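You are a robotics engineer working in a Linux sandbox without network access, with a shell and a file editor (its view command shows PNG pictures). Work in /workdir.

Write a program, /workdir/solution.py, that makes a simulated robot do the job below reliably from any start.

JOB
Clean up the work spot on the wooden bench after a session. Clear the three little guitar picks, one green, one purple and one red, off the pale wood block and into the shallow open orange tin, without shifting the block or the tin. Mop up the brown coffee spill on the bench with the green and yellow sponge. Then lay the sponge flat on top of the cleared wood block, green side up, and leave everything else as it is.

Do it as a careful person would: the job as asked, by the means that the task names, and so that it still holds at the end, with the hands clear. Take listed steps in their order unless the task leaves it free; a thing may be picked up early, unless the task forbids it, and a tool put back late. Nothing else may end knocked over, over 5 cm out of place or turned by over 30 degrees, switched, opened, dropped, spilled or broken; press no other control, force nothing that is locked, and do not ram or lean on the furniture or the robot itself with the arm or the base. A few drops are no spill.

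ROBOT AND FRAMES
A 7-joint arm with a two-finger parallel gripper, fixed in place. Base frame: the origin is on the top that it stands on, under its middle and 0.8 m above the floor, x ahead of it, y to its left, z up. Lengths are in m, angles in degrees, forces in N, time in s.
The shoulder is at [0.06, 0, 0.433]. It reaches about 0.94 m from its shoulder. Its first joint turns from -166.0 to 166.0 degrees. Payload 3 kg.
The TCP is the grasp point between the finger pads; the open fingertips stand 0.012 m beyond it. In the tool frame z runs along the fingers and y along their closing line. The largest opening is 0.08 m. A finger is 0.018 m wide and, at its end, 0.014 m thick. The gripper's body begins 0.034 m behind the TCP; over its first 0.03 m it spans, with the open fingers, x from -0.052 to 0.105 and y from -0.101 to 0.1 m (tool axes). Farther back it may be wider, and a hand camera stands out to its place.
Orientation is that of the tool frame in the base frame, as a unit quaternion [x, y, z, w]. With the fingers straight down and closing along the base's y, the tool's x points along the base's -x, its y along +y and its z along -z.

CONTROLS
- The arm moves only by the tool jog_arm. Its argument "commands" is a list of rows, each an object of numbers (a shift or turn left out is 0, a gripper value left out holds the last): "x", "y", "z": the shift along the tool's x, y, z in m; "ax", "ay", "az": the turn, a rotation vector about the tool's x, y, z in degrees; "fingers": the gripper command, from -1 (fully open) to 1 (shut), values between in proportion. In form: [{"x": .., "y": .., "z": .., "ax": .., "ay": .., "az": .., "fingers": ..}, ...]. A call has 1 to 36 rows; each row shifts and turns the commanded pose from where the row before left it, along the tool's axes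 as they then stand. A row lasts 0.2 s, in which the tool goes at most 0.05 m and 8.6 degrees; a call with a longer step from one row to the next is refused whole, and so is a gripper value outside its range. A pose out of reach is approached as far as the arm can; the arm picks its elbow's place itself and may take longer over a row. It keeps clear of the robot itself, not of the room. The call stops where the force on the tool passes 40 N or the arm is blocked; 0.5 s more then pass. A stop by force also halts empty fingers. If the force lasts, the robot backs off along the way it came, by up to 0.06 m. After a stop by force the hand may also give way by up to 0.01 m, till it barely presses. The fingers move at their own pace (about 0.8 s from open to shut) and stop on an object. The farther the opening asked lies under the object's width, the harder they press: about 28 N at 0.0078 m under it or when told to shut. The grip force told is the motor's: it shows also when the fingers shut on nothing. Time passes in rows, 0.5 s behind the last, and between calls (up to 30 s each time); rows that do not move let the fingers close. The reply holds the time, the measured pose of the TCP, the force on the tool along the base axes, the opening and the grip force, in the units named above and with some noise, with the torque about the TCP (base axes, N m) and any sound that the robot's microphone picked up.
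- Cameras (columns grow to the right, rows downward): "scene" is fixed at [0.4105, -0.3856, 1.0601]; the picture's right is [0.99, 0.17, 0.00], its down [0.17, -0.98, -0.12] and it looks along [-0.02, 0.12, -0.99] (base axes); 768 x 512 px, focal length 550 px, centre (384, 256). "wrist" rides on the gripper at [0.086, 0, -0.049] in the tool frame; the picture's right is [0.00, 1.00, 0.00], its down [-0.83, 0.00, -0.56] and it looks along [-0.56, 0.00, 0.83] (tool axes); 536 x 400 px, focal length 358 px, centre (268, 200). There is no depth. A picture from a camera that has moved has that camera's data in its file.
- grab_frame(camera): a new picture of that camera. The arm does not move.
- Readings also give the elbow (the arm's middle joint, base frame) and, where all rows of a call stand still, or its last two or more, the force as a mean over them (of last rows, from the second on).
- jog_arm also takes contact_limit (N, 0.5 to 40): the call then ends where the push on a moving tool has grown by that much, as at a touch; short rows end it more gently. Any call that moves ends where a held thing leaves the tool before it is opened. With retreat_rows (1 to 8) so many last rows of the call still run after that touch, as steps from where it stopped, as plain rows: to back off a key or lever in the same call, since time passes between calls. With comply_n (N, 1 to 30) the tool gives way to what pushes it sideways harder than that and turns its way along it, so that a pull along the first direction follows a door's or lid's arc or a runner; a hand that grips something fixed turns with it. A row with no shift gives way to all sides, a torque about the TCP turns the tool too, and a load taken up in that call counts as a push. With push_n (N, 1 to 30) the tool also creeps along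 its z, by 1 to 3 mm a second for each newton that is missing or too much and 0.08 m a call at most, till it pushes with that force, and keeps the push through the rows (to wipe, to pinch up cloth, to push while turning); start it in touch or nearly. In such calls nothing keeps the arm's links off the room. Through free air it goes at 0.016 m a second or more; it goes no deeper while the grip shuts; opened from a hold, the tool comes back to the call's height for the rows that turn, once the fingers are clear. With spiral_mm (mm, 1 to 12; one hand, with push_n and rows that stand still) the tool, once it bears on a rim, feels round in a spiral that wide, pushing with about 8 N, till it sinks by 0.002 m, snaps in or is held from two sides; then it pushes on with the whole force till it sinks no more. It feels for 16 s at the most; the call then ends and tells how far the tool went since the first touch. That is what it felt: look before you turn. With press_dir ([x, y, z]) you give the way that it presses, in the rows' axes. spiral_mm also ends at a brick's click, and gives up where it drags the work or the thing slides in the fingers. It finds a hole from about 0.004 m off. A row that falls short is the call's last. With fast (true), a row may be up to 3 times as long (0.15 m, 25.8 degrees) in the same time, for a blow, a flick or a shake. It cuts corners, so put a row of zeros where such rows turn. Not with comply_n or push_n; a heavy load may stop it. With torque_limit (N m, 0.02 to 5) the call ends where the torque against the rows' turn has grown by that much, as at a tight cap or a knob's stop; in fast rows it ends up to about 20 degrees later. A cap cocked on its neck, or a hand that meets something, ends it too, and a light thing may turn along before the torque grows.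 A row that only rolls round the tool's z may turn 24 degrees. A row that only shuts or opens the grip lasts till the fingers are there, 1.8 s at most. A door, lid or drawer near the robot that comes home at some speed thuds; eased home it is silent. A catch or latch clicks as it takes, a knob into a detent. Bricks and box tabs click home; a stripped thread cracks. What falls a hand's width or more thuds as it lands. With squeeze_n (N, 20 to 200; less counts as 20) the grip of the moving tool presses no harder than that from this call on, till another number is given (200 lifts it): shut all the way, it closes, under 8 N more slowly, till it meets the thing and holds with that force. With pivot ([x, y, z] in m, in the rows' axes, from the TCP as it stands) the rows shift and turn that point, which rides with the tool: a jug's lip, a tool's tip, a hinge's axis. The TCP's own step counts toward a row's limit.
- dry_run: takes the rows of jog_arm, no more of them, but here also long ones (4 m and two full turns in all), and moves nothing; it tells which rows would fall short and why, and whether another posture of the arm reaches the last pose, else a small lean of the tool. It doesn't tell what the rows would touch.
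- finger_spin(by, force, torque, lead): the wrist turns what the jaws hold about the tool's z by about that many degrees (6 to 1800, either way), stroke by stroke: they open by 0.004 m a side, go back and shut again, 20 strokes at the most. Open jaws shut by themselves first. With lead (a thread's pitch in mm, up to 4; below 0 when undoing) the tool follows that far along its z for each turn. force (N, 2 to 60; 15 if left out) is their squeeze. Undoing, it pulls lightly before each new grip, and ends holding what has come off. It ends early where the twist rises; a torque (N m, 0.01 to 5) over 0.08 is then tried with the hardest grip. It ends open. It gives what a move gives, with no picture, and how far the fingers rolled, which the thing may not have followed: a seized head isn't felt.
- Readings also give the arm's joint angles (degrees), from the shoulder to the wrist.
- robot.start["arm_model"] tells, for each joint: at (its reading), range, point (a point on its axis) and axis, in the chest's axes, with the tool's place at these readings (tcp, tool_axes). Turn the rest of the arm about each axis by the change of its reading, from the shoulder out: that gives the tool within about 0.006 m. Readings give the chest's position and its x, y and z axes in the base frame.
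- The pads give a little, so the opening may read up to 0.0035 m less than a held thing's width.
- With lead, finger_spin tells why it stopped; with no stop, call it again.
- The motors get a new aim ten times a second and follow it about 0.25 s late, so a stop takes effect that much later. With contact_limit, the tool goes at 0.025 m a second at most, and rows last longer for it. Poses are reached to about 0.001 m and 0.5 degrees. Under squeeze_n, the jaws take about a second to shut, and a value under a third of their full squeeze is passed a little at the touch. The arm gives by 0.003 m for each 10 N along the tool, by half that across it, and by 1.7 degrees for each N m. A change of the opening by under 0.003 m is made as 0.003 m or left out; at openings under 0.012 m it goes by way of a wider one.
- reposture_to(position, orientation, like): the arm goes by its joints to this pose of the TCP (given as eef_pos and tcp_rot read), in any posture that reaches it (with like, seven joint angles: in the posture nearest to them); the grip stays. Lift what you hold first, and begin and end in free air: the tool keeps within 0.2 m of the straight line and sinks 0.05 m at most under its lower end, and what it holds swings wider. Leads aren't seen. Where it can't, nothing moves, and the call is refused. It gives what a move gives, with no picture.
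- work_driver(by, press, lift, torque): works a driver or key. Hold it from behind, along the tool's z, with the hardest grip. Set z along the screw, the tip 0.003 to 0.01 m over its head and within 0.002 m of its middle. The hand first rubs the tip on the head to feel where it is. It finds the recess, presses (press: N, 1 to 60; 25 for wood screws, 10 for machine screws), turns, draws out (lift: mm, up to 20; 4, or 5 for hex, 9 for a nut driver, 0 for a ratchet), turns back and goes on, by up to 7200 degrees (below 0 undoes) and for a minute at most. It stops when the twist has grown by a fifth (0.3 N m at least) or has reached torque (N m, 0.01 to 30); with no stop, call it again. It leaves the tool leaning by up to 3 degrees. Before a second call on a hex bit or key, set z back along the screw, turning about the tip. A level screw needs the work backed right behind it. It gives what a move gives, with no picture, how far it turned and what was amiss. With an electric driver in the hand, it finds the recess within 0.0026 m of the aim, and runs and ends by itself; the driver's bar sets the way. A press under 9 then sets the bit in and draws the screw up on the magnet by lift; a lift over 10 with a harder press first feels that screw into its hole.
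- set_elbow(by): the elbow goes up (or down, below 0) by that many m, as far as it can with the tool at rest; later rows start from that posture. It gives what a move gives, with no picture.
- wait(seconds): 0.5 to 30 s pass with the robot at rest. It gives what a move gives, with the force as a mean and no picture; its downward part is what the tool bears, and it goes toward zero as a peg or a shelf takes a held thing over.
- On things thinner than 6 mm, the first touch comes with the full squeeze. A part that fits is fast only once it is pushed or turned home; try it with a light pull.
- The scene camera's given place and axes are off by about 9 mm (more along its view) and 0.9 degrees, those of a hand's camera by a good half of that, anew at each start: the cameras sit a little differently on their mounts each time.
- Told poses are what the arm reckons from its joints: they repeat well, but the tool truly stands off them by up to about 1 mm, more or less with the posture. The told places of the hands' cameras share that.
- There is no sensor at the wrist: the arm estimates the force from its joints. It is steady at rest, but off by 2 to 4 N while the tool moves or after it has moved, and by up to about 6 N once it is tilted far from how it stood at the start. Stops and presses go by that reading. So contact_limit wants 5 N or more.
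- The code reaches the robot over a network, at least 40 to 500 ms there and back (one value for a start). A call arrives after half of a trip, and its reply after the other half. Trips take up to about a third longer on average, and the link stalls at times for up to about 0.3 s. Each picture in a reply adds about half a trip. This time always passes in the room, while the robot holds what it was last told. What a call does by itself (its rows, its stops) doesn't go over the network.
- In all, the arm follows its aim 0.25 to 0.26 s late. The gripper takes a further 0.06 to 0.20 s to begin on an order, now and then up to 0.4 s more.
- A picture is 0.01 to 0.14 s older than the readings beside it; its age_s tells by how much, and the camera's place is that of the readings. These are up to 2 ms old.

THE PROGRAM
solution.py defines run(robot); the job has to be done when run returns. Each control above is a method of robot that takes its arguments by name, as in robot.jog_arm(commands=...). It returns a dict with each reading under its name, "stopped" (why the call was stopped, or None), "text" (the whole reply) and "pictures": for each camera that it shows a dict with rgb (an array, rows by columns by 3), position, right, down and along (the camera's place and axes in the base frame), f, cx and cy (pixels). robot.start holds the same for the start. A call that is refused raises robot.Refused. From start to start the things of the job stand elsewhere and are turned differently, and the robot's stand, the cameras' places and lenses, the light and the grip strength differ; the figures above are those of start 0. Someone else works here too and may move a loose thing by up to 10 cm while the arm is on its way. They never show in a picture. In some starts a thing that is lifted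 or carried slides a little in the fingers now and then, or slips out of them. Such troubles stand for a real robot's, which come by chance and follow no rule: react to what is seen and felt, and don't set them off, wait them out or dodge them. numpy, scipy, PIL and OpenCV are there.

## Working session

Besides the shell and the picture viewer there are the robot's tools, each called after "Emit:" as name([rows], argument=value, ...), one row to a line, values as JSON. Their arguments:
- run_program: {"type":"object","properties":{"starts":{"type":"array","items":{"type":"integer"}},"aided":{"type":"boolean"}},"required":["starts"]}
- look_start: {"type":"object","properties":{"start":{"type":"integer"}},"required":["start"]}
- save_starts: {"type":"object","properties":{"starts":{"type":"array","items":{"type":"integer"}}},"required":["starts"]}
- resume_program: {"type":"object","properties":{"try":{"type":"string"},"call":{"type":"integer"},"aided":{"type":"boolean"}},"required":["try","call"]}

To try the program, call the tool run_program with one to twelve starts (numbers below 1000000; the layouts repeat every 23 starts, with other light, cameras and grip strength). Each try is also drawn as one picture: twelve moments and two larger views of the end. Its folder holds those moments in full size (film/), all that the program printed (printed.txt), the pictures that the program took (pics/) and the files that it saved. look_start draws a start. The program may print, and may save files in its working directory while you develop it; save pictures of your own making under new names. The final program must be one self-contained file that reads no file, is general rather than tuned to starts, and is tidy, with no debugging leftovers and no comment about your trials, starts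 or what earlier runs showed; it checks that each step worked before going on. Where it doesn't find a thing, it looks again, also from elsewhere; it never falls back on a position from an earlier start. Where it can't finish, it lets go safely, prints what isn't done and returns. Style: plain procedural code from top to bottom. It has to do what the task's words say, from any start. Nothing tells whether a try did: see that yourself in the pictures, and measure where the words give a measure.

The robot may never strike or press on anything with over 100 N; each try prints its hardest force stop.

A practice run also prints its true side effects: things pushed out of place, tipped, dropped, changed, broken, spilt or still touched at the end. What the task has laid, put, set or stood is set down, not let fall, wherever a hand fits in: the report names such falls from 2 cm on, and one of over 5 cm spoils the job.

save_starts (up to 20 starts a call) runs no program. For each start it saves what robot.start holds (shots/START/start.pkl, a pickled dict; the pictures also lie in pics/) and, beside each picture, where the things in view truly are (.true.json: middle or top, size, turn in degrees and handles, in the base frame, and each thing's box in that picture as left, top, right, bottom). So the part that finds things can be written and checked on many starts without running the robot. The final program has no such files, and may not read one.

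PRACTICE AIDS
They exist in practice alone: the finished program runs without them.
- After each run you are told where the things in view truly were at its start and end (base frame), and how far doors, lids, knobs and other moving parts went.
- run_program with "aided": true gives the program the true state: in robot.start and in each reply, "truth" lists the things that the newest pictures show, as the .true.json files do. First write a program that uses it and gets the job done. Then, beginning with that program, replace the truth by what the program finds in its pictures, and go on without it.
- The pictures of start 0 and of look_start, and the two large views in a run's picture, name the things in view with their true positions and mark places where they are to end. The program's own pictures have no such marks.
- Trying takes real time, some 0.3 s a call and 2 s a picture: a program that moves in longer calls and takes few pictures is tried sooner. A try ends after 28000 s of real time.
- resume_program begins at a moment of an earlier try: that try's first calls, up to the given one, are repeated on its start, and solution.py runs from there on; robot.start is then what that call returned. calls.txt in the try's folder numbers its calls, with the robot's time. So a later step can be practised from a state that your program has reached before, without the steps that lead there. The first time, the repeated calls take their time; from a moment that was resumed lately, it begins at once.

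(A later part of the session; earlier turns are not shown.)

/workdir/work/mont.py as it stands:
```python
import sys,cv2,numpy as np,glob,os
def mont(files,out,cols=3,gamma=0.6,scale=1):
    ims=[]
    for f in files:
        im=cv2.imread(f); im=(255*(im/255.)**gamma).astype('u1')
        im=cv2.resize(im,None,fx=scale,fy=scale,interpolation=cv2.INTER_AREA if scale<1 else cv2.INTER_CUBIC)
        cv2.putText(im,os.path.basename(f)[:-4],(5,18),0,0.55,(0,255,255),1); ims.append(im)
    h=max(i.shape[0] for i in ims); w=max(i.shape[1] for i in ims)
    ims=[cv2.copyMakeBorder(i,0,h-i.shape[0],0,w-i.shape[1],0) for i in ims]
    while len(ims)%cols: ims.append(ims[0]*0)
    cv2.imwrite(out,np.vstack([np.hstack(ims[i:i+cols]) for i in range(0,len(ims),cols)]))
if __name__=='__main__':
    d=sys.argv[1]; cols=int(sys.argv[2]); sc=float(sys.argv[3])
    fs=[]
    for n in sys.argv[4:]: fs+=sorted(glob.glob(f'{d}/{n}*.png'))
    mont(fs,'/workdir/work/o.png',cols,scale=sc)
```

```bash
cd /workdir; cat work/p4_job.py
```

```text
# ---------------------------------------------------------------- the block and the cameras

def pick_clusters(view):
    """Groups of differently coloured, pick-like patches that could share the block, best first."""
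    picks = [pick for pick in see_picks(view, rough=True)
             if 0.2 < distance(pick["xy"], SHOULDER) < 0.9]
    clusters = []
    for pick in picks:
        near = [other for other in picks[::-1] if distance(other["xy"], pick["xy"]) < 0.085]
        members = list({other["colour"]: other for other in near}.values())
        clusters.append({"xy": np.mean([member["xy"] for member in members], 0), "picks": members,
                         "score": sum(2 - member["misfit"] for member in members)})
    clusters.sort(key=lambda cluster: -cluster["score"])
    return [cluster for index, cluster in enumerate(clusters) if cluster["score"] > 2.3
            and all(distance(cluster["xy"], other["xy"]) > 0.08 for other in clusters[:index])]


def match_picks(picks, others):
    """For each pick the same one among the others, or None; the two views may be a little off."""
    best, best_score = [None] * len(picks), 0.0
    for pick, other in itertools.product(picks, others):
        shift, matches, score = other["xy"] - pick["xy"], [], 0.0
        for one in picks:
            match = min(others, key=lambda near: distance(near["xy"], one["xy"] + shift))
            same = (distance(match["xy"], one["xy"] + shift) < 0.007
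                    and abs(wrap(match["yaw"] - one["yaw"])) < 12)
            matches.append(match if same else None)
            score += same * (1 + 0.5 * (match["colour"] == one["colour"]))
        if score > best_score and np.linalg.norm(shift) < 0.03:
            best, best_score = matches, score
    return best


def fit_mount(views, sightings):
    """The shift and turn of the hand's camera at which all views agree on the picks' places."""
    spread, level = np.array([0.005] * 3 + [0.009] * 3), BLOCK[2] + PICK_THICKNESS / 2
    tracks = list(zip(*(match_picks(max(sightings, key=len), picks) for picks in sightings)))

    def misses(mount):
        result = [[]]
        for track in tracks:
            places = np.array([to_plane(remount(view, mount), pick["pixel"], level)
                               for view, pick in zip(views, track) if pick is not None])
            if len(places) > 2:
                result.append((places - places.mean(0)).ravel() / 0.0003)
        return np.concatenate(result)

    def softened(mount):
        errors = misses(mount)
        return np.concatenate([mount / spread, errors / (1 + errors ** 2) ** 0.25])

    mount = least_squares(softened, np.zeros(6), x_scale=spread).x
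    agreeing = np.abs(misses(mount)) < 2.5
    return mount if agreeing.sum() >= 8 and agreeing.mean() > 0.7 else None


def picks_on_block_level(view):
    return [pick for pick in see_picks(view)
            if pick["on_wood"] and BLOCK[2] / 2 < pick["z"] < BLOCK[2] + 0.025]


def survey_block(job, xy):
    """Look at the picks from four sides, to set the hand's camera right and find the block."""
    views, sightings = [], []
    for twist, height in ((180, 0.16), (95, 0.12), (190, 0.075), (275, 0.12)):
        views.append(look_at(job, xy, BLOCK[2], height, twists=[twist]))
        sightings.append(picks_on_block_level(views[-1]))
        if not sightings[0]:
            return None
        if len(sightings[-1]) >= len(sightings[0]):
            xy = np.mean([pick["xy"] for pick in sightings[-1]], 0)
    mount = fit_mount(views, sightings)
    if mount is None:
        return None
    views = [remount(view, mount) for view in views]
    seen = [dict(pick, xy=to_plane(view, pick["pixel"], BLOCK[2]))
            for view, sighting in zip(views, sightings) for pick in sighting]
    picks = [pick for pick in seen
             if sum(distance(pick["xy"], other["xy"]) < 0.004 for other in seen) > 1]

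    def under_picks(middles, yaw):
        return np.all([outside(dict(pick, yaw=yaw), BLOCK, middles) < 0 for pick in picks], 0)

    guess = {"xy": np.mean([pick["xy"] for pick in picks], 0), "yaw": 0.0, "z": 0.0}
    block = fit_block(views, guess, 0.075, 90, under_picks)
    if block["score"] < FAINT_EDGES:
        return None
    job.update(mount=mount, block=block, along_bench=block["yaw"])
    return views, picks


def survey(job):
    """Find the block by the picks on it, and the other things roughly."""
    start = job["robot"].start
    start_view = scene_view(job, start["pictures"]["scene"], start)
    job["scene_middle"] = to_plane(start_view, start_view["centre"], 0.0)
    result = None
    for view in itertools.chain([start_view], far_views(job, None)):
        for cluster in pick_clusters(view)[:2]:
            swing_to(job, heading(cluster["xy"] - SHOULDER[:2]), distance(cluster["xy"], SHOULDER))
            result = survey_block(job, cluster["xy"])
            if result is not None:
                break
        if result is not None:
            break
    else:
        raise Unfinished("the picks weren't found")
    views, picks = result
    shifts = [pick["xy"] - glimpse["xy"] for pick in picks for glimpse in cluster["picks"]
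              if pick["colour"] == glimpse["colour"]]
    if "arm" in view and shifts and np.linalg.norm(np.median(shifts, 0)) < 0.05:
        job["scene_shift"] = at_height(np.median(shifts, 0), 0.0)
    job["calibrated"] = True
    start_view = scene_view(job, start["pictures"]["scene"], start)
    for view in [start_view, *views]:
        note_free_space(job, view)
    for view in (start_view, look(job, "scene")):
        for name, see in (("tin", see_tin), ("sponge", see_sponge), ("spill", see_spill)):
            thing = see(view)
            if thing is not None and job[name] is None:
                job[name] = dict(thing, z=0.0)


def find_block(job):
    """Find the cleared block anew by its edges; tells whether it was seen well."""
    block = job["block"]
    for slant in (32.0, 15.5, 15.5, 15.5) if job["held"] is None else (15.5, 15.5, 15.5):
        aim, across = block["xy"], block["yaw"] + 90 - heading(block["xy"] - SHOULDER[:2])
        # Crosswise in the picture, all of it fits into the strip that a held sponge leaves free.
        twists = sorted((across + np.array([0, 180]) - 45) % 360 + 45,
                        key=lambda twist: abs(twist - to_polar(job["pose"])[3]))
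        views = [look_at(job, aim, BLOCK[2], 0.18, twists=[twist], slant=slant) for twist in twists]
        block = fit_block(views, block, 0.11, 45)
        needed = FAINT_EDGES if distance(block["xy"], job["block"]["xy"]) < 0.006 else CLEAR_EDGES
        if distance(block["xy"], aim) < 0.015 and block["score"] > needed:
            job["block"] = block
            return True
    return False


# ---------------------------------------------------------------- the picks

def loose_picks(job, view, rough=False):
    """The picks outside the tin that the view shows, each on the block or on the bench."""
    picks = []
    for pick in see_picks(view, rough):
        on_block = to_plane(view, pick["pixel"], BLOCK[2] + PICK_THICKNESS / 2)
        on_bench = to_plane(view, pick["pixel"], PICK_THICKNESS / 2)
        if pick["z"] > BLOCK[2] / 2 and outside(job["block"], BLOCK, on_block) < 0.004:
            picks.append(dict(pick, xy=on_block, z=BLOCK[2]))
        elif (pick["on_wood"] or is_in_spill(job, on_bench)) and not is_in_tin(job, view, pick):
            if rough or -0.04 < pick["z"] < BLOCK[2] / 2:
                picks.append(dict(pick, xy=on_bench, z=0.0))
    return picks


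def is_in_spill(job, xy):
    return job["spill"] is not None and distance(xy, job["spill"]["xy"]) < job["spill"]["length"]


def is_in_tin(job, view, pick):
    return outside(job["tin"], TIN, to_plane(view, pick["pixel"], TIN_FLOOR)) < 0


def tin_shows_all_picks(job):
    """Look for the picks' colours in the tin, from several sides since they may glare."""
    tin = find(job, "tin", see_tin)
    views = (look_at(job, tin["xy"], 0.0, 0.12, twists=[twist]) for twist in (100, 190, 280))
    return any(colours_in_tin(view, tin) == set(PICK_COLOURS)
               for view in itertools.chain([tin["view"]], views))


def see_upright_picks(job, views):
    """Picks on their edges: thin, lone cross-sections through which the views see no wood."""
    span = np.arange(-0.36, 0.36, 0.0015)
    places = job["block"]["xy"] + grid(span, span)
    levels = np.where(outside(job["block"], BLOCK, places) < 0, BLOCK[2], 0.0)
    points = np.column_stack([places, levels + TIPPING_HEIGHT])
    shown = np.array([sample(view, view["shown"], points) for view in views])
    tints = np.array([sample(view, view["tint"], points) for view in views])
    tinted = shown & (np.linalg.norm(tints, axis=2) > 0.22)
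    solid = tinted.sum(0) >= np.maximum(3, 0.75 * shown.sum(0))
    solid &= (outside(job["tin"], TIN, places) > 0.006) & (distance(places, SHOULDER) > 0.25)
    joined = ndimage.binary_dilation(solid.reshape(len(span), -1), iterations=4)
    labels, count = ndimage.label(joined)
    found = []
    for label in range(1, count + 1):
        own = solid & (labels.ravel() == label)
        middle, sides, yaw = cv2.minAreaRect(np.float32(places[own] * 1000))
        tint = np.median(tints[:, own][tinted[:, own]], 0)
        coloured = np.linalg.norm(tint + WOOD_TINT) > 0.2 and pick_colour(tint) is not None
        if coloured and 10 < max(sides) < 34 and min(sides) < 11:
            found.append({"xy": np.array(middle) / 1000, "yaw": yaw + 90 * (sides[1] > sides[0]),
                          "z": levels[own].max(), "score": tinted[:, own].sum()})
    return sorted(found, key=lambda pick: -pick["score"])


def find_upright_pick(job, views):
    """A pick on its edge that the views hint at, and that close looks from all round confirm."""
    for glimpse in see_upright_picks(job, views)[:2]:
        close = [look_at(job, glimpse["xy"], glimpse["z"], 0.12, twists=[twist])
                 for twist in (360, 290, 225, 160, 95)]
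        for pick in see_upright_picks(job, close):
            if distance(pick["xy"], glimpse["xy"]) < 0.008:
                return pick
    return None


def tip_over(job, pick):
    """Lay an upright pick flat by a push with the shut fingers; tells whether there was room."""
    ways, yaws, offsets = grid(np.arange(0, 360, 30), np.arange(0, 360, 30), (0, -0.007, 0.007)).T
    ahead, aside = towards(pick["yaw"] + ways), towards(pick["yaw"] + ways + 90)
    strokes = [make_poses(pick["xy"] + aside * offsets[:, None] + ahead * along,
                          pick["z"] + TIPPING_HEIGHT + FINGERTIP, pick["yaw"] + yaws)
               for along in (-0.034, -0.015, 0.004)]
    fingers = np.vstack([finger_points(0.0), finger_roots(0.0)])
    costs = sum(rate_poses(job, poses, fingers, margin=0.002) for poses in strokes)
    costs += turning_cost(job, strokes[0]) + np.abs(offsets) / 0.005 - np.abs(wrap(ways, 180)) / 15
    # It should fall well onto the block, or well away from it.
    landing = outside(job["block"], BLOCK, pick["xy"] + 0.02 * ahead)
    costs += np.clip(landing if pick["z"] else -landing, -0.03, 0.03) / 0.01
    if np.isinf(costs.min()):
        return False
    start, _, end = (poses[np.argmin(costs)] for poses in strokes)
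    travel(job, above(job, start, 0.05))
    set_opening(job, 0.0)
    if not touch_down(job, raised(start, 0.03), start[2], 0.005):
        follow(job, [end], step=0.005, contact_limit=6)
    rise(job, 0.05)
    set_opening(job, OPEN)
    job["left_at"] = pick["xy"]
    return True


def confirm_picks(job, view, checked):
    """The picks that a closer look shows where the view gives a glimpse of one."""
    for glimpse in loose_picks(job, view, rough=True):
        xy = glimpse["xy"]
        tries = sum(distance(xy, old) < 0.03 for old in checked)
        near = min(distance(xy, job[name]["xy"]) for name in ("block", "tin")) < 0.45
        if glimpse["misfit"] < 1.2 and near and tries < 2:
            checked.append(xy)
            picks = loose_picks(job, look_at(job, xy, glimpse["z"], 0.13))
            if picks:
                return picks
    return []


def search_picks(job):
    """Look for picks that have got astray: near the block and the tin first, then farther off."""
    find_block(job)
    for _ in range(3):
        spots = [spot for spot in (job["left_at"], job["block"]["xy"], job["tin"]["xy"])
                 if spot is not None]
        views, checked = [], []
        for twist, spot in itertools.product((180, 275, 95, 360), spots):
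            views.append(look_at(job, spot, 0.0, 0.2, twists=[twist]))
            picks = confirm_picks(job, views[-1], checked)
            if picks:
                return picks
        upright = find_upright_pick(job, views)
        if upright is None or not tip_over(job, upright):
            break
    for view in far_views(job, None):
        picks = confirm_picks(job, view, checked)
        if picks:
            return picks
    return []


def pinch_across(pick, yaw, offset):
    """The pose with this yaw at which the fingers would meet the pick, and its width there."""
    frame = {"xy": pick["xy"], "yaw": yaw}
    along, across = in_frame(frame, from_frame(pick, PICK_OUTLINE)).T
    touching = (across < across.min() + 0.0006, across > across.max() - 0.0006)
    middle = (np.mean([along[side].mean() for side in touching]) + offset,
              (across.min() + across.max()) / 2)
    return make_poses(from_frame(frame, middle), pick["z"] + FINGERTIP, yaw), np.ptp(across)


def rate_pinches(job, poses, on_bench):
    fingers = np.vstack([finger_points(0.032), finger_roots(0.032)])
    if not on_bench:
        return rate_poses(job, poses, fingers, ("block",), lift=0.006) / 2
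    # With the fingertips on the bench, the gripper's body only just clears the block.
    roomy, tight = (rate_poses(job, poses, fingers, lift=0.006, margin=margin) / 2
                    for margin in (0.005, 0.001))
    hidden = outside(job["block"], BLOCK, poses[:, :2] + 0.04 * towards(poses[:, 3])) < 0.01
    return np.minimum(roomy, tight + 2) + 6 * hidden


def plan_pinch(job, pick, picks):
    """The best way to take a pick by its edges: the pose, the pick's width there, and a cost."""
    on_bench = pick["z"] == 0
    neighbours = [from_frame(other, PICK_OUTLINE) for other in picks
                  if distance(other["xy"], pick["xy"]) > 0.006 and other["z"] == pick["z"]]
    if on_bench:
        neighbours += [corners(job["block"], BLOCK, 0.002), corners(job["tin"], TIN, 0.002)]
    failed = [yaw for xy, yaw in job["failed"] if distance(xy, pick["xy"]) < 0.012]
    options = []
    for yaw, offset in grid(pick["yaw"] + np.arange(1, 360, 2.0),
                            (0.0, -0.004, 0.004) if on_bench else (0.0,)):
        pose, width = pinch_across(pick, yaw, offset)
        tips = place_points(pose[None], finger_points(width + 0.007))[0]
        room = min((outside_outline(other, tips).min() for other in neighbours), default=1.0)
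< truncated lines 308-490 >
..."]) < 0.03
               for pick in loose_picks(job, job["tin"]["view"]))


def clear_picks(job):
    """Take the picks to the tin one by one; tells whether all are known to be in it."""
    tin = find(job, "tin", see_tin)
    # Views from all round show how low the hand may go near the tin.
    for twist in (365, 275, 185, 95):
        look_at(job, tin["xy"], 0.0, 0.2, twists=[twist])
    for _ in range(16):
        if job["opening"] < OPEN:
            set_opening(job, OPEN)
        picks = loose_picks(job, look_at(job, job["block"]["xy"], BLOCK[2], 0.12))
        if not picks and (len(job["delivered"]) >= len(PICK_COLOURS) or tin_shows_all_picks(job)):
            return True
        picks = picks or search_picks(job)
        if not picks:
            return False
        pick = hover_over_pick(job, picks)
        if pick is not None:
            take_pick(job, pick)
        if job["held"] is not None:
            put_pick(job)
    raise Unfinished("a pick won't stay in the fingers")


# ---------------------------------------------------------------- the sponge

def sponge_points(sponge, pose):
    """The sponge in the axes of a tool that holds it at this pose."""
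    length, width, height = SPONGE
    points = box_points((-length / 2, length / 2), (-width / 2, width / 2), (0, height),
                        spacing=0.015)
    points = np.column_stack([from_frame(sponge, points[:, :2]), sponge["z"] + points[:, 2]])
    return (points - pose[:3]) @ tool_axes(pose)


def held_sponge_points(pitch):
    """The same for a sponge that is held at its middle, with this pitch."""
    sponge = {"xy": np.zeros(2), "yaw": 0.0, "z": 0.0}
    return sponge_points(sponge, make_poses(sponge["xy"], SPONGE_HOLD, 0.0, pitch))


def plan_grasp(job, sponge, pitch_costs):
    """The best pose to hold a sponge across its width, with one of these pitches, and its cost."""
    turns, pitches = grid((0, 180), list(pitch_costs)).T
    poses = make_poses(sponge["xy"], sponge["z"] + SPONGE_HOLD, sponge["yaw"] + turns, pitches)
    costs = rate_poses(job, poses, finger_points(OPEN), ("sponge",)) + turning_cost(job, poses)
    costs += [pitch_costs[pitch] for pitch in pitches]
    return poses[np.argmin(costs)], costs.min()


def plan_shift(job, pitch_costs):
    """Two poses between which the sponge, held by an end, is carried to where it can be grasped."""
    sponge = job["sponge"]
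    offset, skew, turn, pitch, roll = grid(
        np.linspace(-0.036, 0.036, 13), (0, -10, 10, -20, 20), (0, 180),
        (0, -15, 15, 25, 35), (0, -8, 8, -14, 14)).T
    starts = make_poses(sponge["xy"] + offset[:, None] * towards(sponge["yaw"]),
                        sponge["z"] + SPONGE_HOLD + np.abs(roll) * 0.0003,
                        sponge["yaw"] + turn + skew, pitch, roll)
    costs = np.abs(offset) / 0.02 + np.abs(skew) / 8 + np.abs(pitch) / 25 + np.abs(roll) / 8
    costs += turning_cost(job, starts) + rate_poses(job, starts, finger_points(OPEN), ("sponge",))
    # Both pads have to bear on the sponge, and the gripper's body has to stay off it.
    costs[np.abs(offset) + SPONGE[1] / 2 * np.tan(np.radians(np.abs(skew))) > 0.041] = np.inf
    usable = [index for index in np.argsort(costs)[:np.isfinite(costs).sum()]
              if sponge_points(sponge, starts[index])[:, 2].min() > -0.033]
    # The way towards any of these places stays on the bench.
    aims = [job[name]["xy"] for name in ("block", "tin", "spill")]
    aims += [(one + other) / 2 for one, other in itertools.combinations(aims, 2)]
    shifts, shift_costs = [], []
    for aim, length in itertools.product(aims, (0.03, 0.05, 0.07, 0.09, 0.12)):
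        way = towards(heading(aim - sponge["xy"]))
        grasps = [plan_grasp(job, dict(sponge, xy=sponge["xy"] + way * along), pitch_costs)[1]
                  for along in (length - 0.015, length)]
        shifts.append(way * length)
        shift_costs.append(min(max(grasps), 12) + length / 0.05)
    best, best_cost = None, np.inf
    for start, cost in zip(starts[usable[:20]], costs[usable[:20]]):
        parts = np.vstack([sponge_points(sponge, start), finger_points(OPEN), finger_roots(OPEN)])
        ways = np.array([np.linspace(start, shifted(start, shift), 7)[1:] for shift in shifts])
        risks = rate_poses(job, ways.reshape(-1, 6), parts, ("sponge",)).reshape(len(ways), -1)
        totals = cost + 3 * risks.max(1) + shift_costs
        if totals.min() < best_cost:
            best, best_cost = (start, ways[np.argmin(totals), -1]), totals.min()
    if best is None:
        raise Unfinished("the hand can't get at the sponge")
    return best


def grasp_sponge(job, pose):
    """Close the fingers on the sponge, if a look from above shows it still in its place."""
    sponge = job["sponge"]
    travel(job, raised(pose, 0.07))
    seen = see_sponge(look(job))
    if (seen is None or distance(seen["xy"], sponge["xy"]) > 0.007
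            or abs(wrap(seen["yaw"] - sponge["yaw"], 180)) > 7):
        job["sponge"] = seen or sponge
        return
    touch_down(job, raised(pose, 0.069), pose[2], 0.005)
    if is_at(job, pose, 0.004):
        set_opening(job, SPONGE_SQUEEZED)
    if is_gripping(job):
        job["held"], job["sponge"] = {"points": sponge_points(sponge, pose), "from": pose}, None
    else:
        set_opening(job, OPEN)
        rise(job, 0.04)


def shift_sponge(job, pitch_costs):
    start, end = plan_shift(job, pitch_costs)
    sponge = job["sponge"]
    grasp_sponge(job, start)
    if job["held"] is not None:
        move(job, [raised(start, 0.008), raised(end, 0.008), end], step=0.008)
        set_opening(job, OPEN)
        job["sponge"] = dict(sponge, xy=sponge["xy"] + end[:2] - start[:2])
        rise(job, 0.05)


def take_sponge(job, pitch_costs):
    """Grasp the sponge and lift it, first shifting it if the hand can't get at its middle."""
    for _ in range(8):
        pose, cost = plan_grasp(job, find(job, "sponge", see_sponge), pitch_costs)
        if np.isinf(cost):
            shift_sponge(job, pitch_costs)
            continue
        grasp_sponge(job, pose)
        if job["held"] is not None:
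            rise(job, 0.035)
            if not lost_sponge(job):
                return
    raise Unfinished("the sponge can't be grasped")


def lost_sponge(job):
    """Whether the hand is empty; a sponge that has slipped out is to be looked for where it did."""
    if job["held"] is None and job["sponge"] is None and job["opening"] < OPEN:
        job["sponge"] = {"xy": job["left_at"], "yaw": job["pose"][3], "z": 0.0}
        rise(job, 0.05)
        set_opening(job, OPEN)
    return job["held"] is None


def set_sponge_down(job, pose):
    """Lower the sponge to the pose and let go if it comes to rest there; tells whether it did."""
    travel(job, raised(pose, 0.03))
    if lost_sponge(job):
        return False
    level = pose[2] - SPONGE_HOLD
    touched = touch_down(job, raised(pose, 0.029), level + FINGERTIP - 0.003, 0.004)
    rests = touched and is_at(job, pose, 0.018)
    if rests:
        set_opening(job, OPEN)
        job["sponge"] = {"xy": pose[:2], "yaw": pose[3], "z": level}
    rise(job, 0.04)
    return rests


def put_sponge_aside(job):
    """Set the sponge down where it was used for wiping, if it is still in hand."""
    if not lost_sponge(job):
        rest = job["rest"]
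        set_sponge_down(job, make_poses(rest, SPONGE_HOLD, rest[3], job["held"]["from"][4]))


def on_block(job):
    return dict(job["block"], z=BLOCK[2])


# ---------------------------------------------------------------- the spill

def plan_wipe(job, stain, pitch):
    """A loop of poses that rubs the sponge over all of the stain's points, and its cost."""
    parts = np.vstack([held_sponge_points(pitch), finger_points(SPONGE_SQUEEZED)])
    middle = (stain.min(0) + stain.max(0)) / 2
    shifts = grid(*[np.linspace(-0.024, 0.024, 5)] * 2)
    shifts = shifts[np.argsort(np.linalg.norm(shifts, axis=1), kind="stable")]
    spokes, parts_of_way = towards(np.arange(0, 360, 30)), np.linspace(0, 1, 6)
    level, best, best_cost = SPONGE_HOLD - 0.004, None, np.inf
    for yaw in np.arange(0, 360, 15):
        poses = make_poses(middle + shifts, level, yaw, pitch)
        free = np.isfinite(rate_poses(job, poses, parts, ("sponge",)))
        if not free.any():
            continue
        home, frame = middle + shifts[np.argmax(free)], {"xy": middle, "yaw": yaw}
        local = in_frame(frame, stain)
        rim = local[(local @ spokes.T).argmax(0)]
        beyond_sponge = rim - np.clip(rim, (-0.028, -0.016), (0.028, 0.016))
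        ends = from_frame(frame, beyond_sponge + 0.008 * spokes)
        rays = home + (ends - home)[:, None] * parts_of_way[:, None]
        poses = make_poses(rays.reshape(-1, 2), level, yaw, pitch)
        costs = rate_poses(job, poses, parts, ("sponge",), 0.0).reshape(rays.shape[:2])
        last = np.cumprod(np.isfinite(costs), 1).sum(1) - 1
        loop = rays[np.arange(len(rays)), last]
        rubs = sum(outside({"xy": place, "yaw": yaw}, SPONGE, stain) < -0.006 for place in loop)
        path = make_poses(np.vstack([home, loop]), level, yaw, pitch)
        cost = 150 * np.mean(1 - np.minimum(rubs, 3) / 3)
        cost += (costs[np.arange(len(rays)), last].mean() + turning_cost(job, path[0])) / 2
        if cost < best_cost:
            best, best_cost = path, cost
    return best, best_cost


def wipe(job, path):
    """Press the sponge on the bench and rub it round the loop; tells whether it stayed in hand."""
    home, loop = path[0], list(path[1:])
    travel(job, raised(home, 0.035))
    if job["held"] is not None:
        touch_down(job, raised(home, 0.034), FINGERTIP + 0.004, 0.004)
    for way in (1, -1, 1):
        if job["held"] is not None:
            rub(job, loop[::way] * 2 + [home], 0.014)
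    rise(job, 0.035)
    return job["held"] is not None


def spill_is_gone(job, points):
    """Look till its points have shown clean: the sponge hides many, and shadows look brown too."""
    spill, clean = job["spill"], np.zeros(len(points), bool)
    for height, twists in ((0.17, None), (0.17, None), (0.22, None),
                           (0.22, [280]), (0.22, [190]), (0.22, [100])):
        view = look_at(job, points[~clean].mean(0), 0.0, height, twists, slant=11.0)
        clean |= see_clean(view, spill, points)
        if clean.mean() > 0.99:
            return True
    return False


def pitches_for_block(job):
    """The pitches with which a sponge can be laid on the block, and their costs."""
    return {pitch: abs(pitch) / 12 for pitch in SPONGE_PITCHES
            if np.isfinite(plan_grasp(job, on_block(job), {pitch: 0})[1])}


def mop_spill(job):
    """Wipe till the spill's place looks clean; tells whether it does."""
    if job["stain"] is None:
        job["stain"] = find(job, "spill", see_spill)["outline"]
    # A wipe that leaves some of the coffee may also have spread it.
    for margin in (0.002, 0.014, 0.014, 0.014):
        points = points_within(job["stain"], margin)
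        if lost_sponge(job):
            costs = {pitch: cost + plan_wipe(job, points, pitch)[1]
                     for pitch, cost in pitches_for_block(job).items()}
            least = min(costs.values(), default=np.inf)
            if np.isinf(least):
                raise Unfinished("the sponge can't be brought to the spill")
            take_sponge(job, {pitch: cost for pitch, cost in costs.items() if cost < least + 3})
        path, _ = plan_wipe(job, points, job["held"]["from"][4])
        if path is None:
            raise Unfinished("the sponge can't be brought to the spill")
        job["rest"] = path[0]
        if wipe(job, path) and spill_is_gone(job, points):
            return True
        # The sponge works its way up in the fingers, so each wipe gets a new grasp.
        put_sponge_aside(job)
    return False


# ---------------------------------------------------------------- the sponge on the block

def lies_on_block(job, sponge):
    along, across = np.abs(in_frame(job["block"], sponge["xy"]))
    askew = abs(wrap(sponge["yaw"] - job["block"]["yaw"], 180))
    return sponge["z"] > BLOCK[2] / 2 and along < 0.025 and across < 0.008 and askew < 12


def lay_sponge(job):
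    for _ in range(7):
        if lost_sponge(job):
            sponge = find(job, "sponge", see_sponge)
            if lies_on_block(job, sponge):
                return True
            found = sponge["z"] < BLOCK[2] / 2 and find_block(job)
            take_sponge(job, pitches_for_block(job))
            found = found or find_block(job)
        else:
            found = find_block(job)
        if lost_sponge(job):
            continue
        pose, cost = plan_grasp(job, on_block(job), {job["held"]["from"][4]: 0})
        if not (found and np.isfinite(cost) and set_sponge_down(job, pose)):
            put_sponge_aside(job)
    raise Unfinished("the sponge doesn't stay on the block")


# ---------------------------------------------------------------- the job

def let_go(job):
    """Put back whatever is held, and raise the hand."""
    if job["held"] is not None:
        pose = job["held"]["from"]
        travel(job, raised(pose, 0.03))
        if touch_down(job, raised(pose, 0.029), pose[2] - 0.004, 0.004) or is_at(job, pose, 0.004):
            set_opening(job, job["opening"] + (0.008 if job["opening"] < SPONGE_SQUEEZED else 0.04))
    for height in (0.06, 0.2):
        if job["pose"][2] < height:
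            rise(job, height - job["pose"][2])


def attempt(job, step):
    """Carry out a step, beginning it anew with empty hands where the arm meets something."""
    for again in (False, True, True, True):
        try:
            if again:
                let_go(job)
            return step(job)
        except Blocked:
            continue
    raise Unfinished("the arm keeps meeting something on its way")


def run(robot):
    job = {"robot": robot, "opening": OPEN, "held": None, "left_at": None,
           "calibrated": False, "mount": np.zeros(6), "scene_shift": np.zeros(3),
           "heights": np.full(MAP_COUNT[0] * MAP_COUNT[1], MAP_LEVELS[-1]), "berth": BERTH,
           "along_bench": None, "block": None, "tin": None, "sponge": None, "spill": None,
           "stain": None, "delivered": [], "failed": []}
    take_reading(job, robot.start)
    steps = {"putting all picks into the tin": clear_picks, "mopping up the spill": mop_spill,
             "laying the sponge on the block": lay_sponge}
    undone = list(steps)
    try:
        attempt(job, survey)
        for name, step in steps.items():
            if attempt(job, step):
                undone.remove(name)
    except (Unfinished, robot.Refused) as trouble:
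        print(f"Stopped, as {trouble}.")
    try:
        let_go(job)
    except (Unfinished, robot.Refused) as trouble:
        print(f"The hand couldn't be drawn back, as {trouble}.")
    print("Not done, or not seen to be: " + "; ".join(undone) + "." if undone else "All done.")
```

View /workdir/runs/048_start305/film.png

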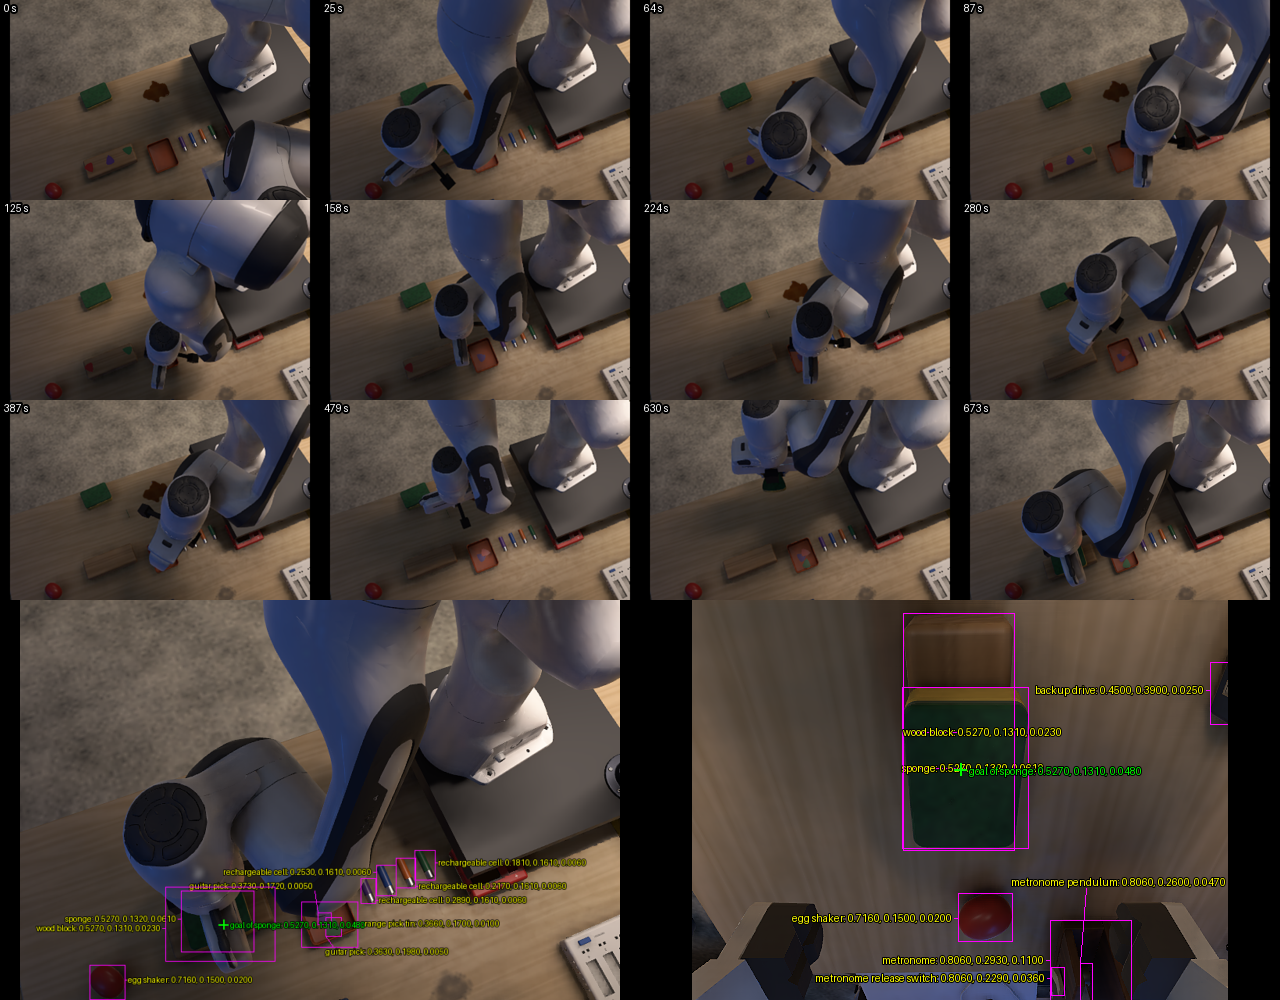

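```bash
cd /workdir; sed -n 305,492p work/p4_job.py; ls runs/048_start305/pics | grep png | tr '\n' ' '; head -5 runs/048_start305/calls.txt
```

```text
        pose, width = pinch_across(pick, yaw, offset)
        tips = place_points(pose[None], finger_points(width + 0.007))[0]
        room = min((outside_outline(other, tips).min() for other in neighbours), default=1.0)
        # Parallel to one of its long flanks a pick sits firmest.
        skew = abs(wrap(yaw + 90 - pick["yaw"], 180))
        cost = np.interp(skew, (0, 23, 34, 60, 72, 90), (1.0, 0, 2.5, 4, 2.5, 2))
        cost += np.interp(room, (-0.01, 0, 0.002, 0.005), (30, 8, 2, 0)) + abs(offset) / 0.002
        cost += sum(1.5 * (abs(wrap(yaw - old, period)) < 12)
                    for old in failed for period in (180, 360))
        if not on_bench:
            overhang = outside(job["block"], BLOCK, tips).reshape(2, -1).min(1).max()
            cost += np.interp(overhang, (-0.005, 0.002), (0, 1.5))
        options.append((pose, width, cost))
    poses, widths, costs = map(np.array, zip(*options))
    costs += turning_cost(job, poses) + pick["misfit"] + rate_pinches(job, poses, on_bench)
    best = np.argmin(costs)
    return poses[best], widths[best], costs[best]


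def plan_drag(job, pick):
    """A pose of the shut fingers on a pick, and the shift that brings it to where there is room."""
    def rate(poses):
        fingers = np.vstack([finger_points(0.0), finger_roots(0.0)])
        roomy, tight = (rate_poses(job, poses, fingers, lift=0.02, margin=margin)
                        for margin in (0.005, 0.002))
        return np.minimum(roomy, tight + 2) + np.abs(poses[:, 4]) / 25

    yaws, pitches = grid(np.arange(0, 360, 5), (0, -12, -20, 15, 22, 30, 38)).T
    starts = make_poses(pick["xy"], FINGERTIP + 0.004, yaws, pitches)
    starts = starts[np.argsort(rate(starts))[:30]]
    best, best_cost = None, np.inf
    for way, length in grid(np.arange(0, 360, 30), (0.03, 0.05, 0.08)):
        shift = length * towards(way)
        strokes = np.linspace(starts, shifted(starts, shift), 4)
        pinches = make_poses(pick["xy"] + shift, FINGERTIP, np.arange(0, 360, 15))
        costs = rate(strokes.reshape(-1, 6)).reshape(4, -1).max(0) + length / 0.03
        costs += np.sort(rate_pinches(job, pinches, True))[4]
        costs += distance(pick["xy"] + shift, job["block"]["xy"]) / 0.05
        if costs.min() < best_cost:
            best, best_cost = (starts[np.argmin(costs)], shift), costs.min()
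    if best is None or pick["z"] > 0:
        raise Unfinished("the fingers can't get at a pick")
    return best


def drag_pick(job, pick):
    """Draw a pick along the bench with the fingertips, if a look shows it still in its place."""
    start, shift = plan_drag(job, pick)
    travel(job, above(job, start, 0.05))
    job["left_at"] = pick["xy"]
    if all(distance(seen["xy"], start) > 0.008 for seen in loose_picks(job, look(job), rough=True)):
        return
    set_opening(job, 0.0)
    move(job, [raised(start, 0.015)], step=0.015)
    if touch_down(job, raised(start, 0.014), FINGERTIP - 0.002, 0.002) and is_at(job, start, 0.004):
        rub(job, [shifted(start, shift)], 0.005)
        job["left_at"] = job["pose"][:2].copy()
    rise(job, 0.04)
    set_opening(job, OPEN)


def hover_over_pick(job, picks):
    """Bring the hand over the easiest pick; gives that pick as seen from there, or None."""
    pick = min(picks, key=lambda pick: plan_pinch(job, pick, picks)[2])
    for looks in range(5):
        pose, width, cost = plan_pinch(job, pick, picks)
        if np.isinf(cost):
            drag_pick(job, pick)
            return None
        hover = above(job, pose, 0.05)
        turn = abs(wrap(hover[3] - job["pose"][3]))
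        if looks and distance(hover, job["pose"]) < 0.008 and turn < 10:
            return dict(pick, pinch=pose, width=width)
        travel(job, hover)
        picks = loose_picks(job, look(job))
        if not picks:
            break
        seen = min(picks, key=lambda other: distance(other["xy"], pick["xy"]))
        misread = (distance(seen["xy"], pick["xy"]) < 0.005 and seen["misfit"] > pick["misfit"]
                   and abs(wrap(seen["yaw"] - pick["yaw"])) > 12)
        pick = pick if misread else seen
    job["failed"].append((pick["xy"], pose[3]))
    return None


def take_pick(job, pick):
    """Pinch the pick by its edges, with the fingertips on what it lies on, and lift it."""
    pose, width = pick["pinch"], pick["width"]
    set_opening(job, width + 0.007)
    move(job, [raised(pose, 0.007)], step=0.015)
    touched = touch_down(job, raised(pose, 0.006), pose[2] - 0.005, 0.001)
    if touched and job["pose"][2] > pose[2] + 0.0008:
        touched = touch_down(job, raised(pose, job["pose"][2] - pose[2]), pose[2] - 0.005, 0.001)
    if touched and is_at(job, pose, 0.003):
        # A hard squeeze would make the pick jump out, so the fingers stop just under its width.
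        set_opening(job, (width if width > 0.026 else PICK_NARROWEST) - 0.0034)
        if job["reading"]["gripper_force"] < 5 and width > 0.026:
            set_opening(job, PICK_NARROWEST - 0.0034)
    if is_gripping(job):
        outline = at_height(from_frame(pick, PICK_OUTLINE), pick["z"])
        job["held"] = {"points": (outline - pose[:3]) @ tool_axes(pose), "from": pose}
    else:
        # A fingertip that has ridden up on the pick would flip it by opening there.
        rise(job, 0.004)
        set_opening(job, width + 0.007)
    rise(job, 0.03)
    if job["held"] is None:
        job["failed"].append((pick["xy"], pose[3]))


def plan_release(job):
    """Where to let go of the held pick: low in the tin, and beside the others if it can be."""
    tin = job["tin"]
    parts = np.vstack([job["held"]["points"], finger_points(job["opening"] + 0.011)])
    for falls, pitches, rolls in (PLAIN_RELEASES, CRAMPED_RELEASES):
        along, across, fall, turn, pitch, roll = grid(
            np.linspace(-0.028, 0.028, 9), np.linspace(-0.021, 0.021, 7), falls,
            np.arange(0, 360, 15), pitches, rolls).T
        places = from_frame(tin, np.column_stack([along, across]))
        poses = make_poses(places, 0.0, tin["yaw"] + turn, pitch, roll)
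        placed = place_points(poses, parts)
        poses[:, 2] = TIN_FLOOR + fall - placed[..., 2].min(1)
        # The pick has to be within the walls, and so have the fingers where they pass the rim.
        bound = placed[..., 2] + poses[:, 2:3] < TIN[2] + 0.004
        bound[:, :len(PICK_OUTLINE)] = True
        room = np.where(bound, -outside(tin, TIN, placed), 1).min(1) - TIN_WALL
        costs = np.abs(pitch) / 12 + np.abs(roll) / 8 + fall / 0.005 + turning_cost(job, poses)
        costs += np.interp(room, (0.002, 0.007), (2, 0))
        costs += np.interp(distance(poses, tin["xy"]), (0, 0.025), (0.5, 0))
        for spot in job["delivered"]:
            costs += np.interp(distance(poses, tin["xy"] + spot), (0.005, 0.03), (2.5, 0))
        fitting = np.flatnonzero(room > 0.002)
        for index in np.array_split(fitting[np.argsort(costs[fitting])], 8):
            totals = costs[index] + rate_poses(job, poses[index], parts, ("tin",), lift=0.025)
            if np.isfinite(totals).any():
                return poses[index[np.argmin(totals)]]
    raise Unfinished("the hand can't get into the tin")


def plan_entry(job, hover):
    """The pose from which the pick goes level to the hover: beside the tin, if there is room."""
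    sides = grid((-1, -0.5, 0, 0.5, 1), (-1, -0.5, 0, 0.5, 1))
    spots = sides[np.abs(sides).max(1) == 1] * (np.array(TIN[:2]) / 2 + 0.03)
    entries = np.vstack([hover, make_poses(from_frame(job["tin"], spots), *hover[2:])])
    ways = raised(np.linspace(entries, hover, 5, endpoint=False, axis=1), -0.008)
    risks = rate_poses(job, ways.reshape(-1, 6), carried_points(job), ("tin",), lift=0.008)
    costs = 3 * risks.reshape(len(ways), -1).max(1) + distance(entries, job["pose"]) / 0.03
    costs[0] += 4
    return entries[np.argmin(costs)]


def put_pick(job):
    """Set the held pick down in the tin, and see that the tin has stayed under it."""
    for tries in range(4):
        tin = find(job, "tin", see_tin) if tries else job["tin"]
        if job["held"] is None:
            return
        pose = plan_release(job)
        hover = above(job, pose, max(OVER_TIN - pose[2], 0.025))
        travel(job, hover if tries else plan_entry(job, hover))
        if job["held"] is None:
            return
        if not tries:
            move(job, [hover], step=0.025)
            if not tin_is_in_place(look(job), tin):
                continue
        touch_down(job, raised(pose, 0.024), pose[2], 0.005)
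        released = job["held"] is not None and is_at(job, pose, 0.006)
        if released:
            set_opening(job, job["opening"] + 0.011)
        elif job["held"] is not None:
            job["berth"] += 1
        rise(job, 0.025)
        rise(job, 0.035)
        if released:
            set_opening(job, OPEN)
            tin = find(job, "tin", see_tin)
            if outside(tin, TIN, pose) < 0 and not lies_beside_tin(job):
                job["delivered"].append(pose[:2] - tin["xy"])
        if job["held"] is None:
            return
    raise Unfinished("the pick can't be set down in the tin")


def lies_beside_tin(job):
    return any(pick["z"] == 0 and outside(job["tin"], TIN, pick["xy"]) < 0.03
               for pick in loose_picks(job, job["tin"]["view"]))

000_scene.png 000_wrist.png 012_wrist.png 020_wrist.png 027_wrist.png 035_wrist.png 036_scene.png 041_wrist.png 047_wrist.png 054_wrist.png 060_wrist.png 067_wrist.png 073_wrist.png 077_wrist.png 091_wrist.png 101_wrist.png 105_wrist.png 109_wrist.png 125_wrist.png 130_wrist.png 143_wrist.png 152_wrist.png 156_wrist.png 161_wrist.png 165_wrist.png 171_wrist.png 175_wrist.png 180_wrist.png 189_wrist.png 196_wrist.png 198_wrist.png 200_wrist.png 204_wrist.png 210_wrist.png 218_wrist.png 220_wrist.png 225_wrist.png 230_wrist.png 240_wrist.png 245_wrist.png 250_wrist.png 263_wrist.png 272_wrist.png 276_wrist.png 282_wrist.png 287_wrist.png 290_wrist.png 303_wrist.png 315_wrist.png 321_wrist.png 325_wrist.png 329_wrist.png 333_wrist.png 346_wrist.png 349_wrist.png 354_wrist.png 367_wrist.png 376_wrist.png 380_wrist.png 384_wrist.png 386_wrist.png 393_wrist.png 413_wrist.png 415_wrist.png 419_wrist.png 423_wrist.png 431_wrist.png 442_wrist.png 1 1.9 s jog_arm
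2 3.1 s reposture_to
3 4.9 s reposture_to
4 6.9 s reposture_to
5 8.0 s jog_arm
```

```bash
cd /workdir/work; python3 mont.py ../runs/048_start305 6 0.45 156 161 165 171 175 180 189 196 198 200 204 210 218 220 225 230 240 245 250 263 272 276 282 287 290 303 315 321 325 329 333 346 349 354 367 376; ls ../runs/048_start305/pics | head -3; python3 - <<'E'
import sys; sys.path.insert(0,'/workdir/work')
from mont import mont
import glob
fs=[]
for n in "156 161 165 171 175 180 189 196 198 200 204 210 218 220 225 230 240 245 250 263 272 276 282 287 290 303 315 321 325 329 333 346 349 354 367 376".split():
    fs+=glob.glob(f'/workdir/runs/048_start305/pics/{n}_*.png')
mont(fs,'/workdir/work/o.png',6,scale=0.48)
E
```

```text
000_scene.json
000_scene.png
000_wrist.jsonTraceback (most recent call last):
  File "/workdir/work/mont.py", line 16, in <module>
    mont(fs,'/workdir/work/o.png',cols,scale=sc)
    ~~~~^^^^^^^^^^^^^^^^^^^^^^^^^^^^^^^^^^^^^^^^
  File "/workdir/work/mont.py", line 8, in mont
    h=max(i.shape[0] for i in ims); w=max(i.shape[1] for i in ims)
ValueError: max() iterable argument is empty
```

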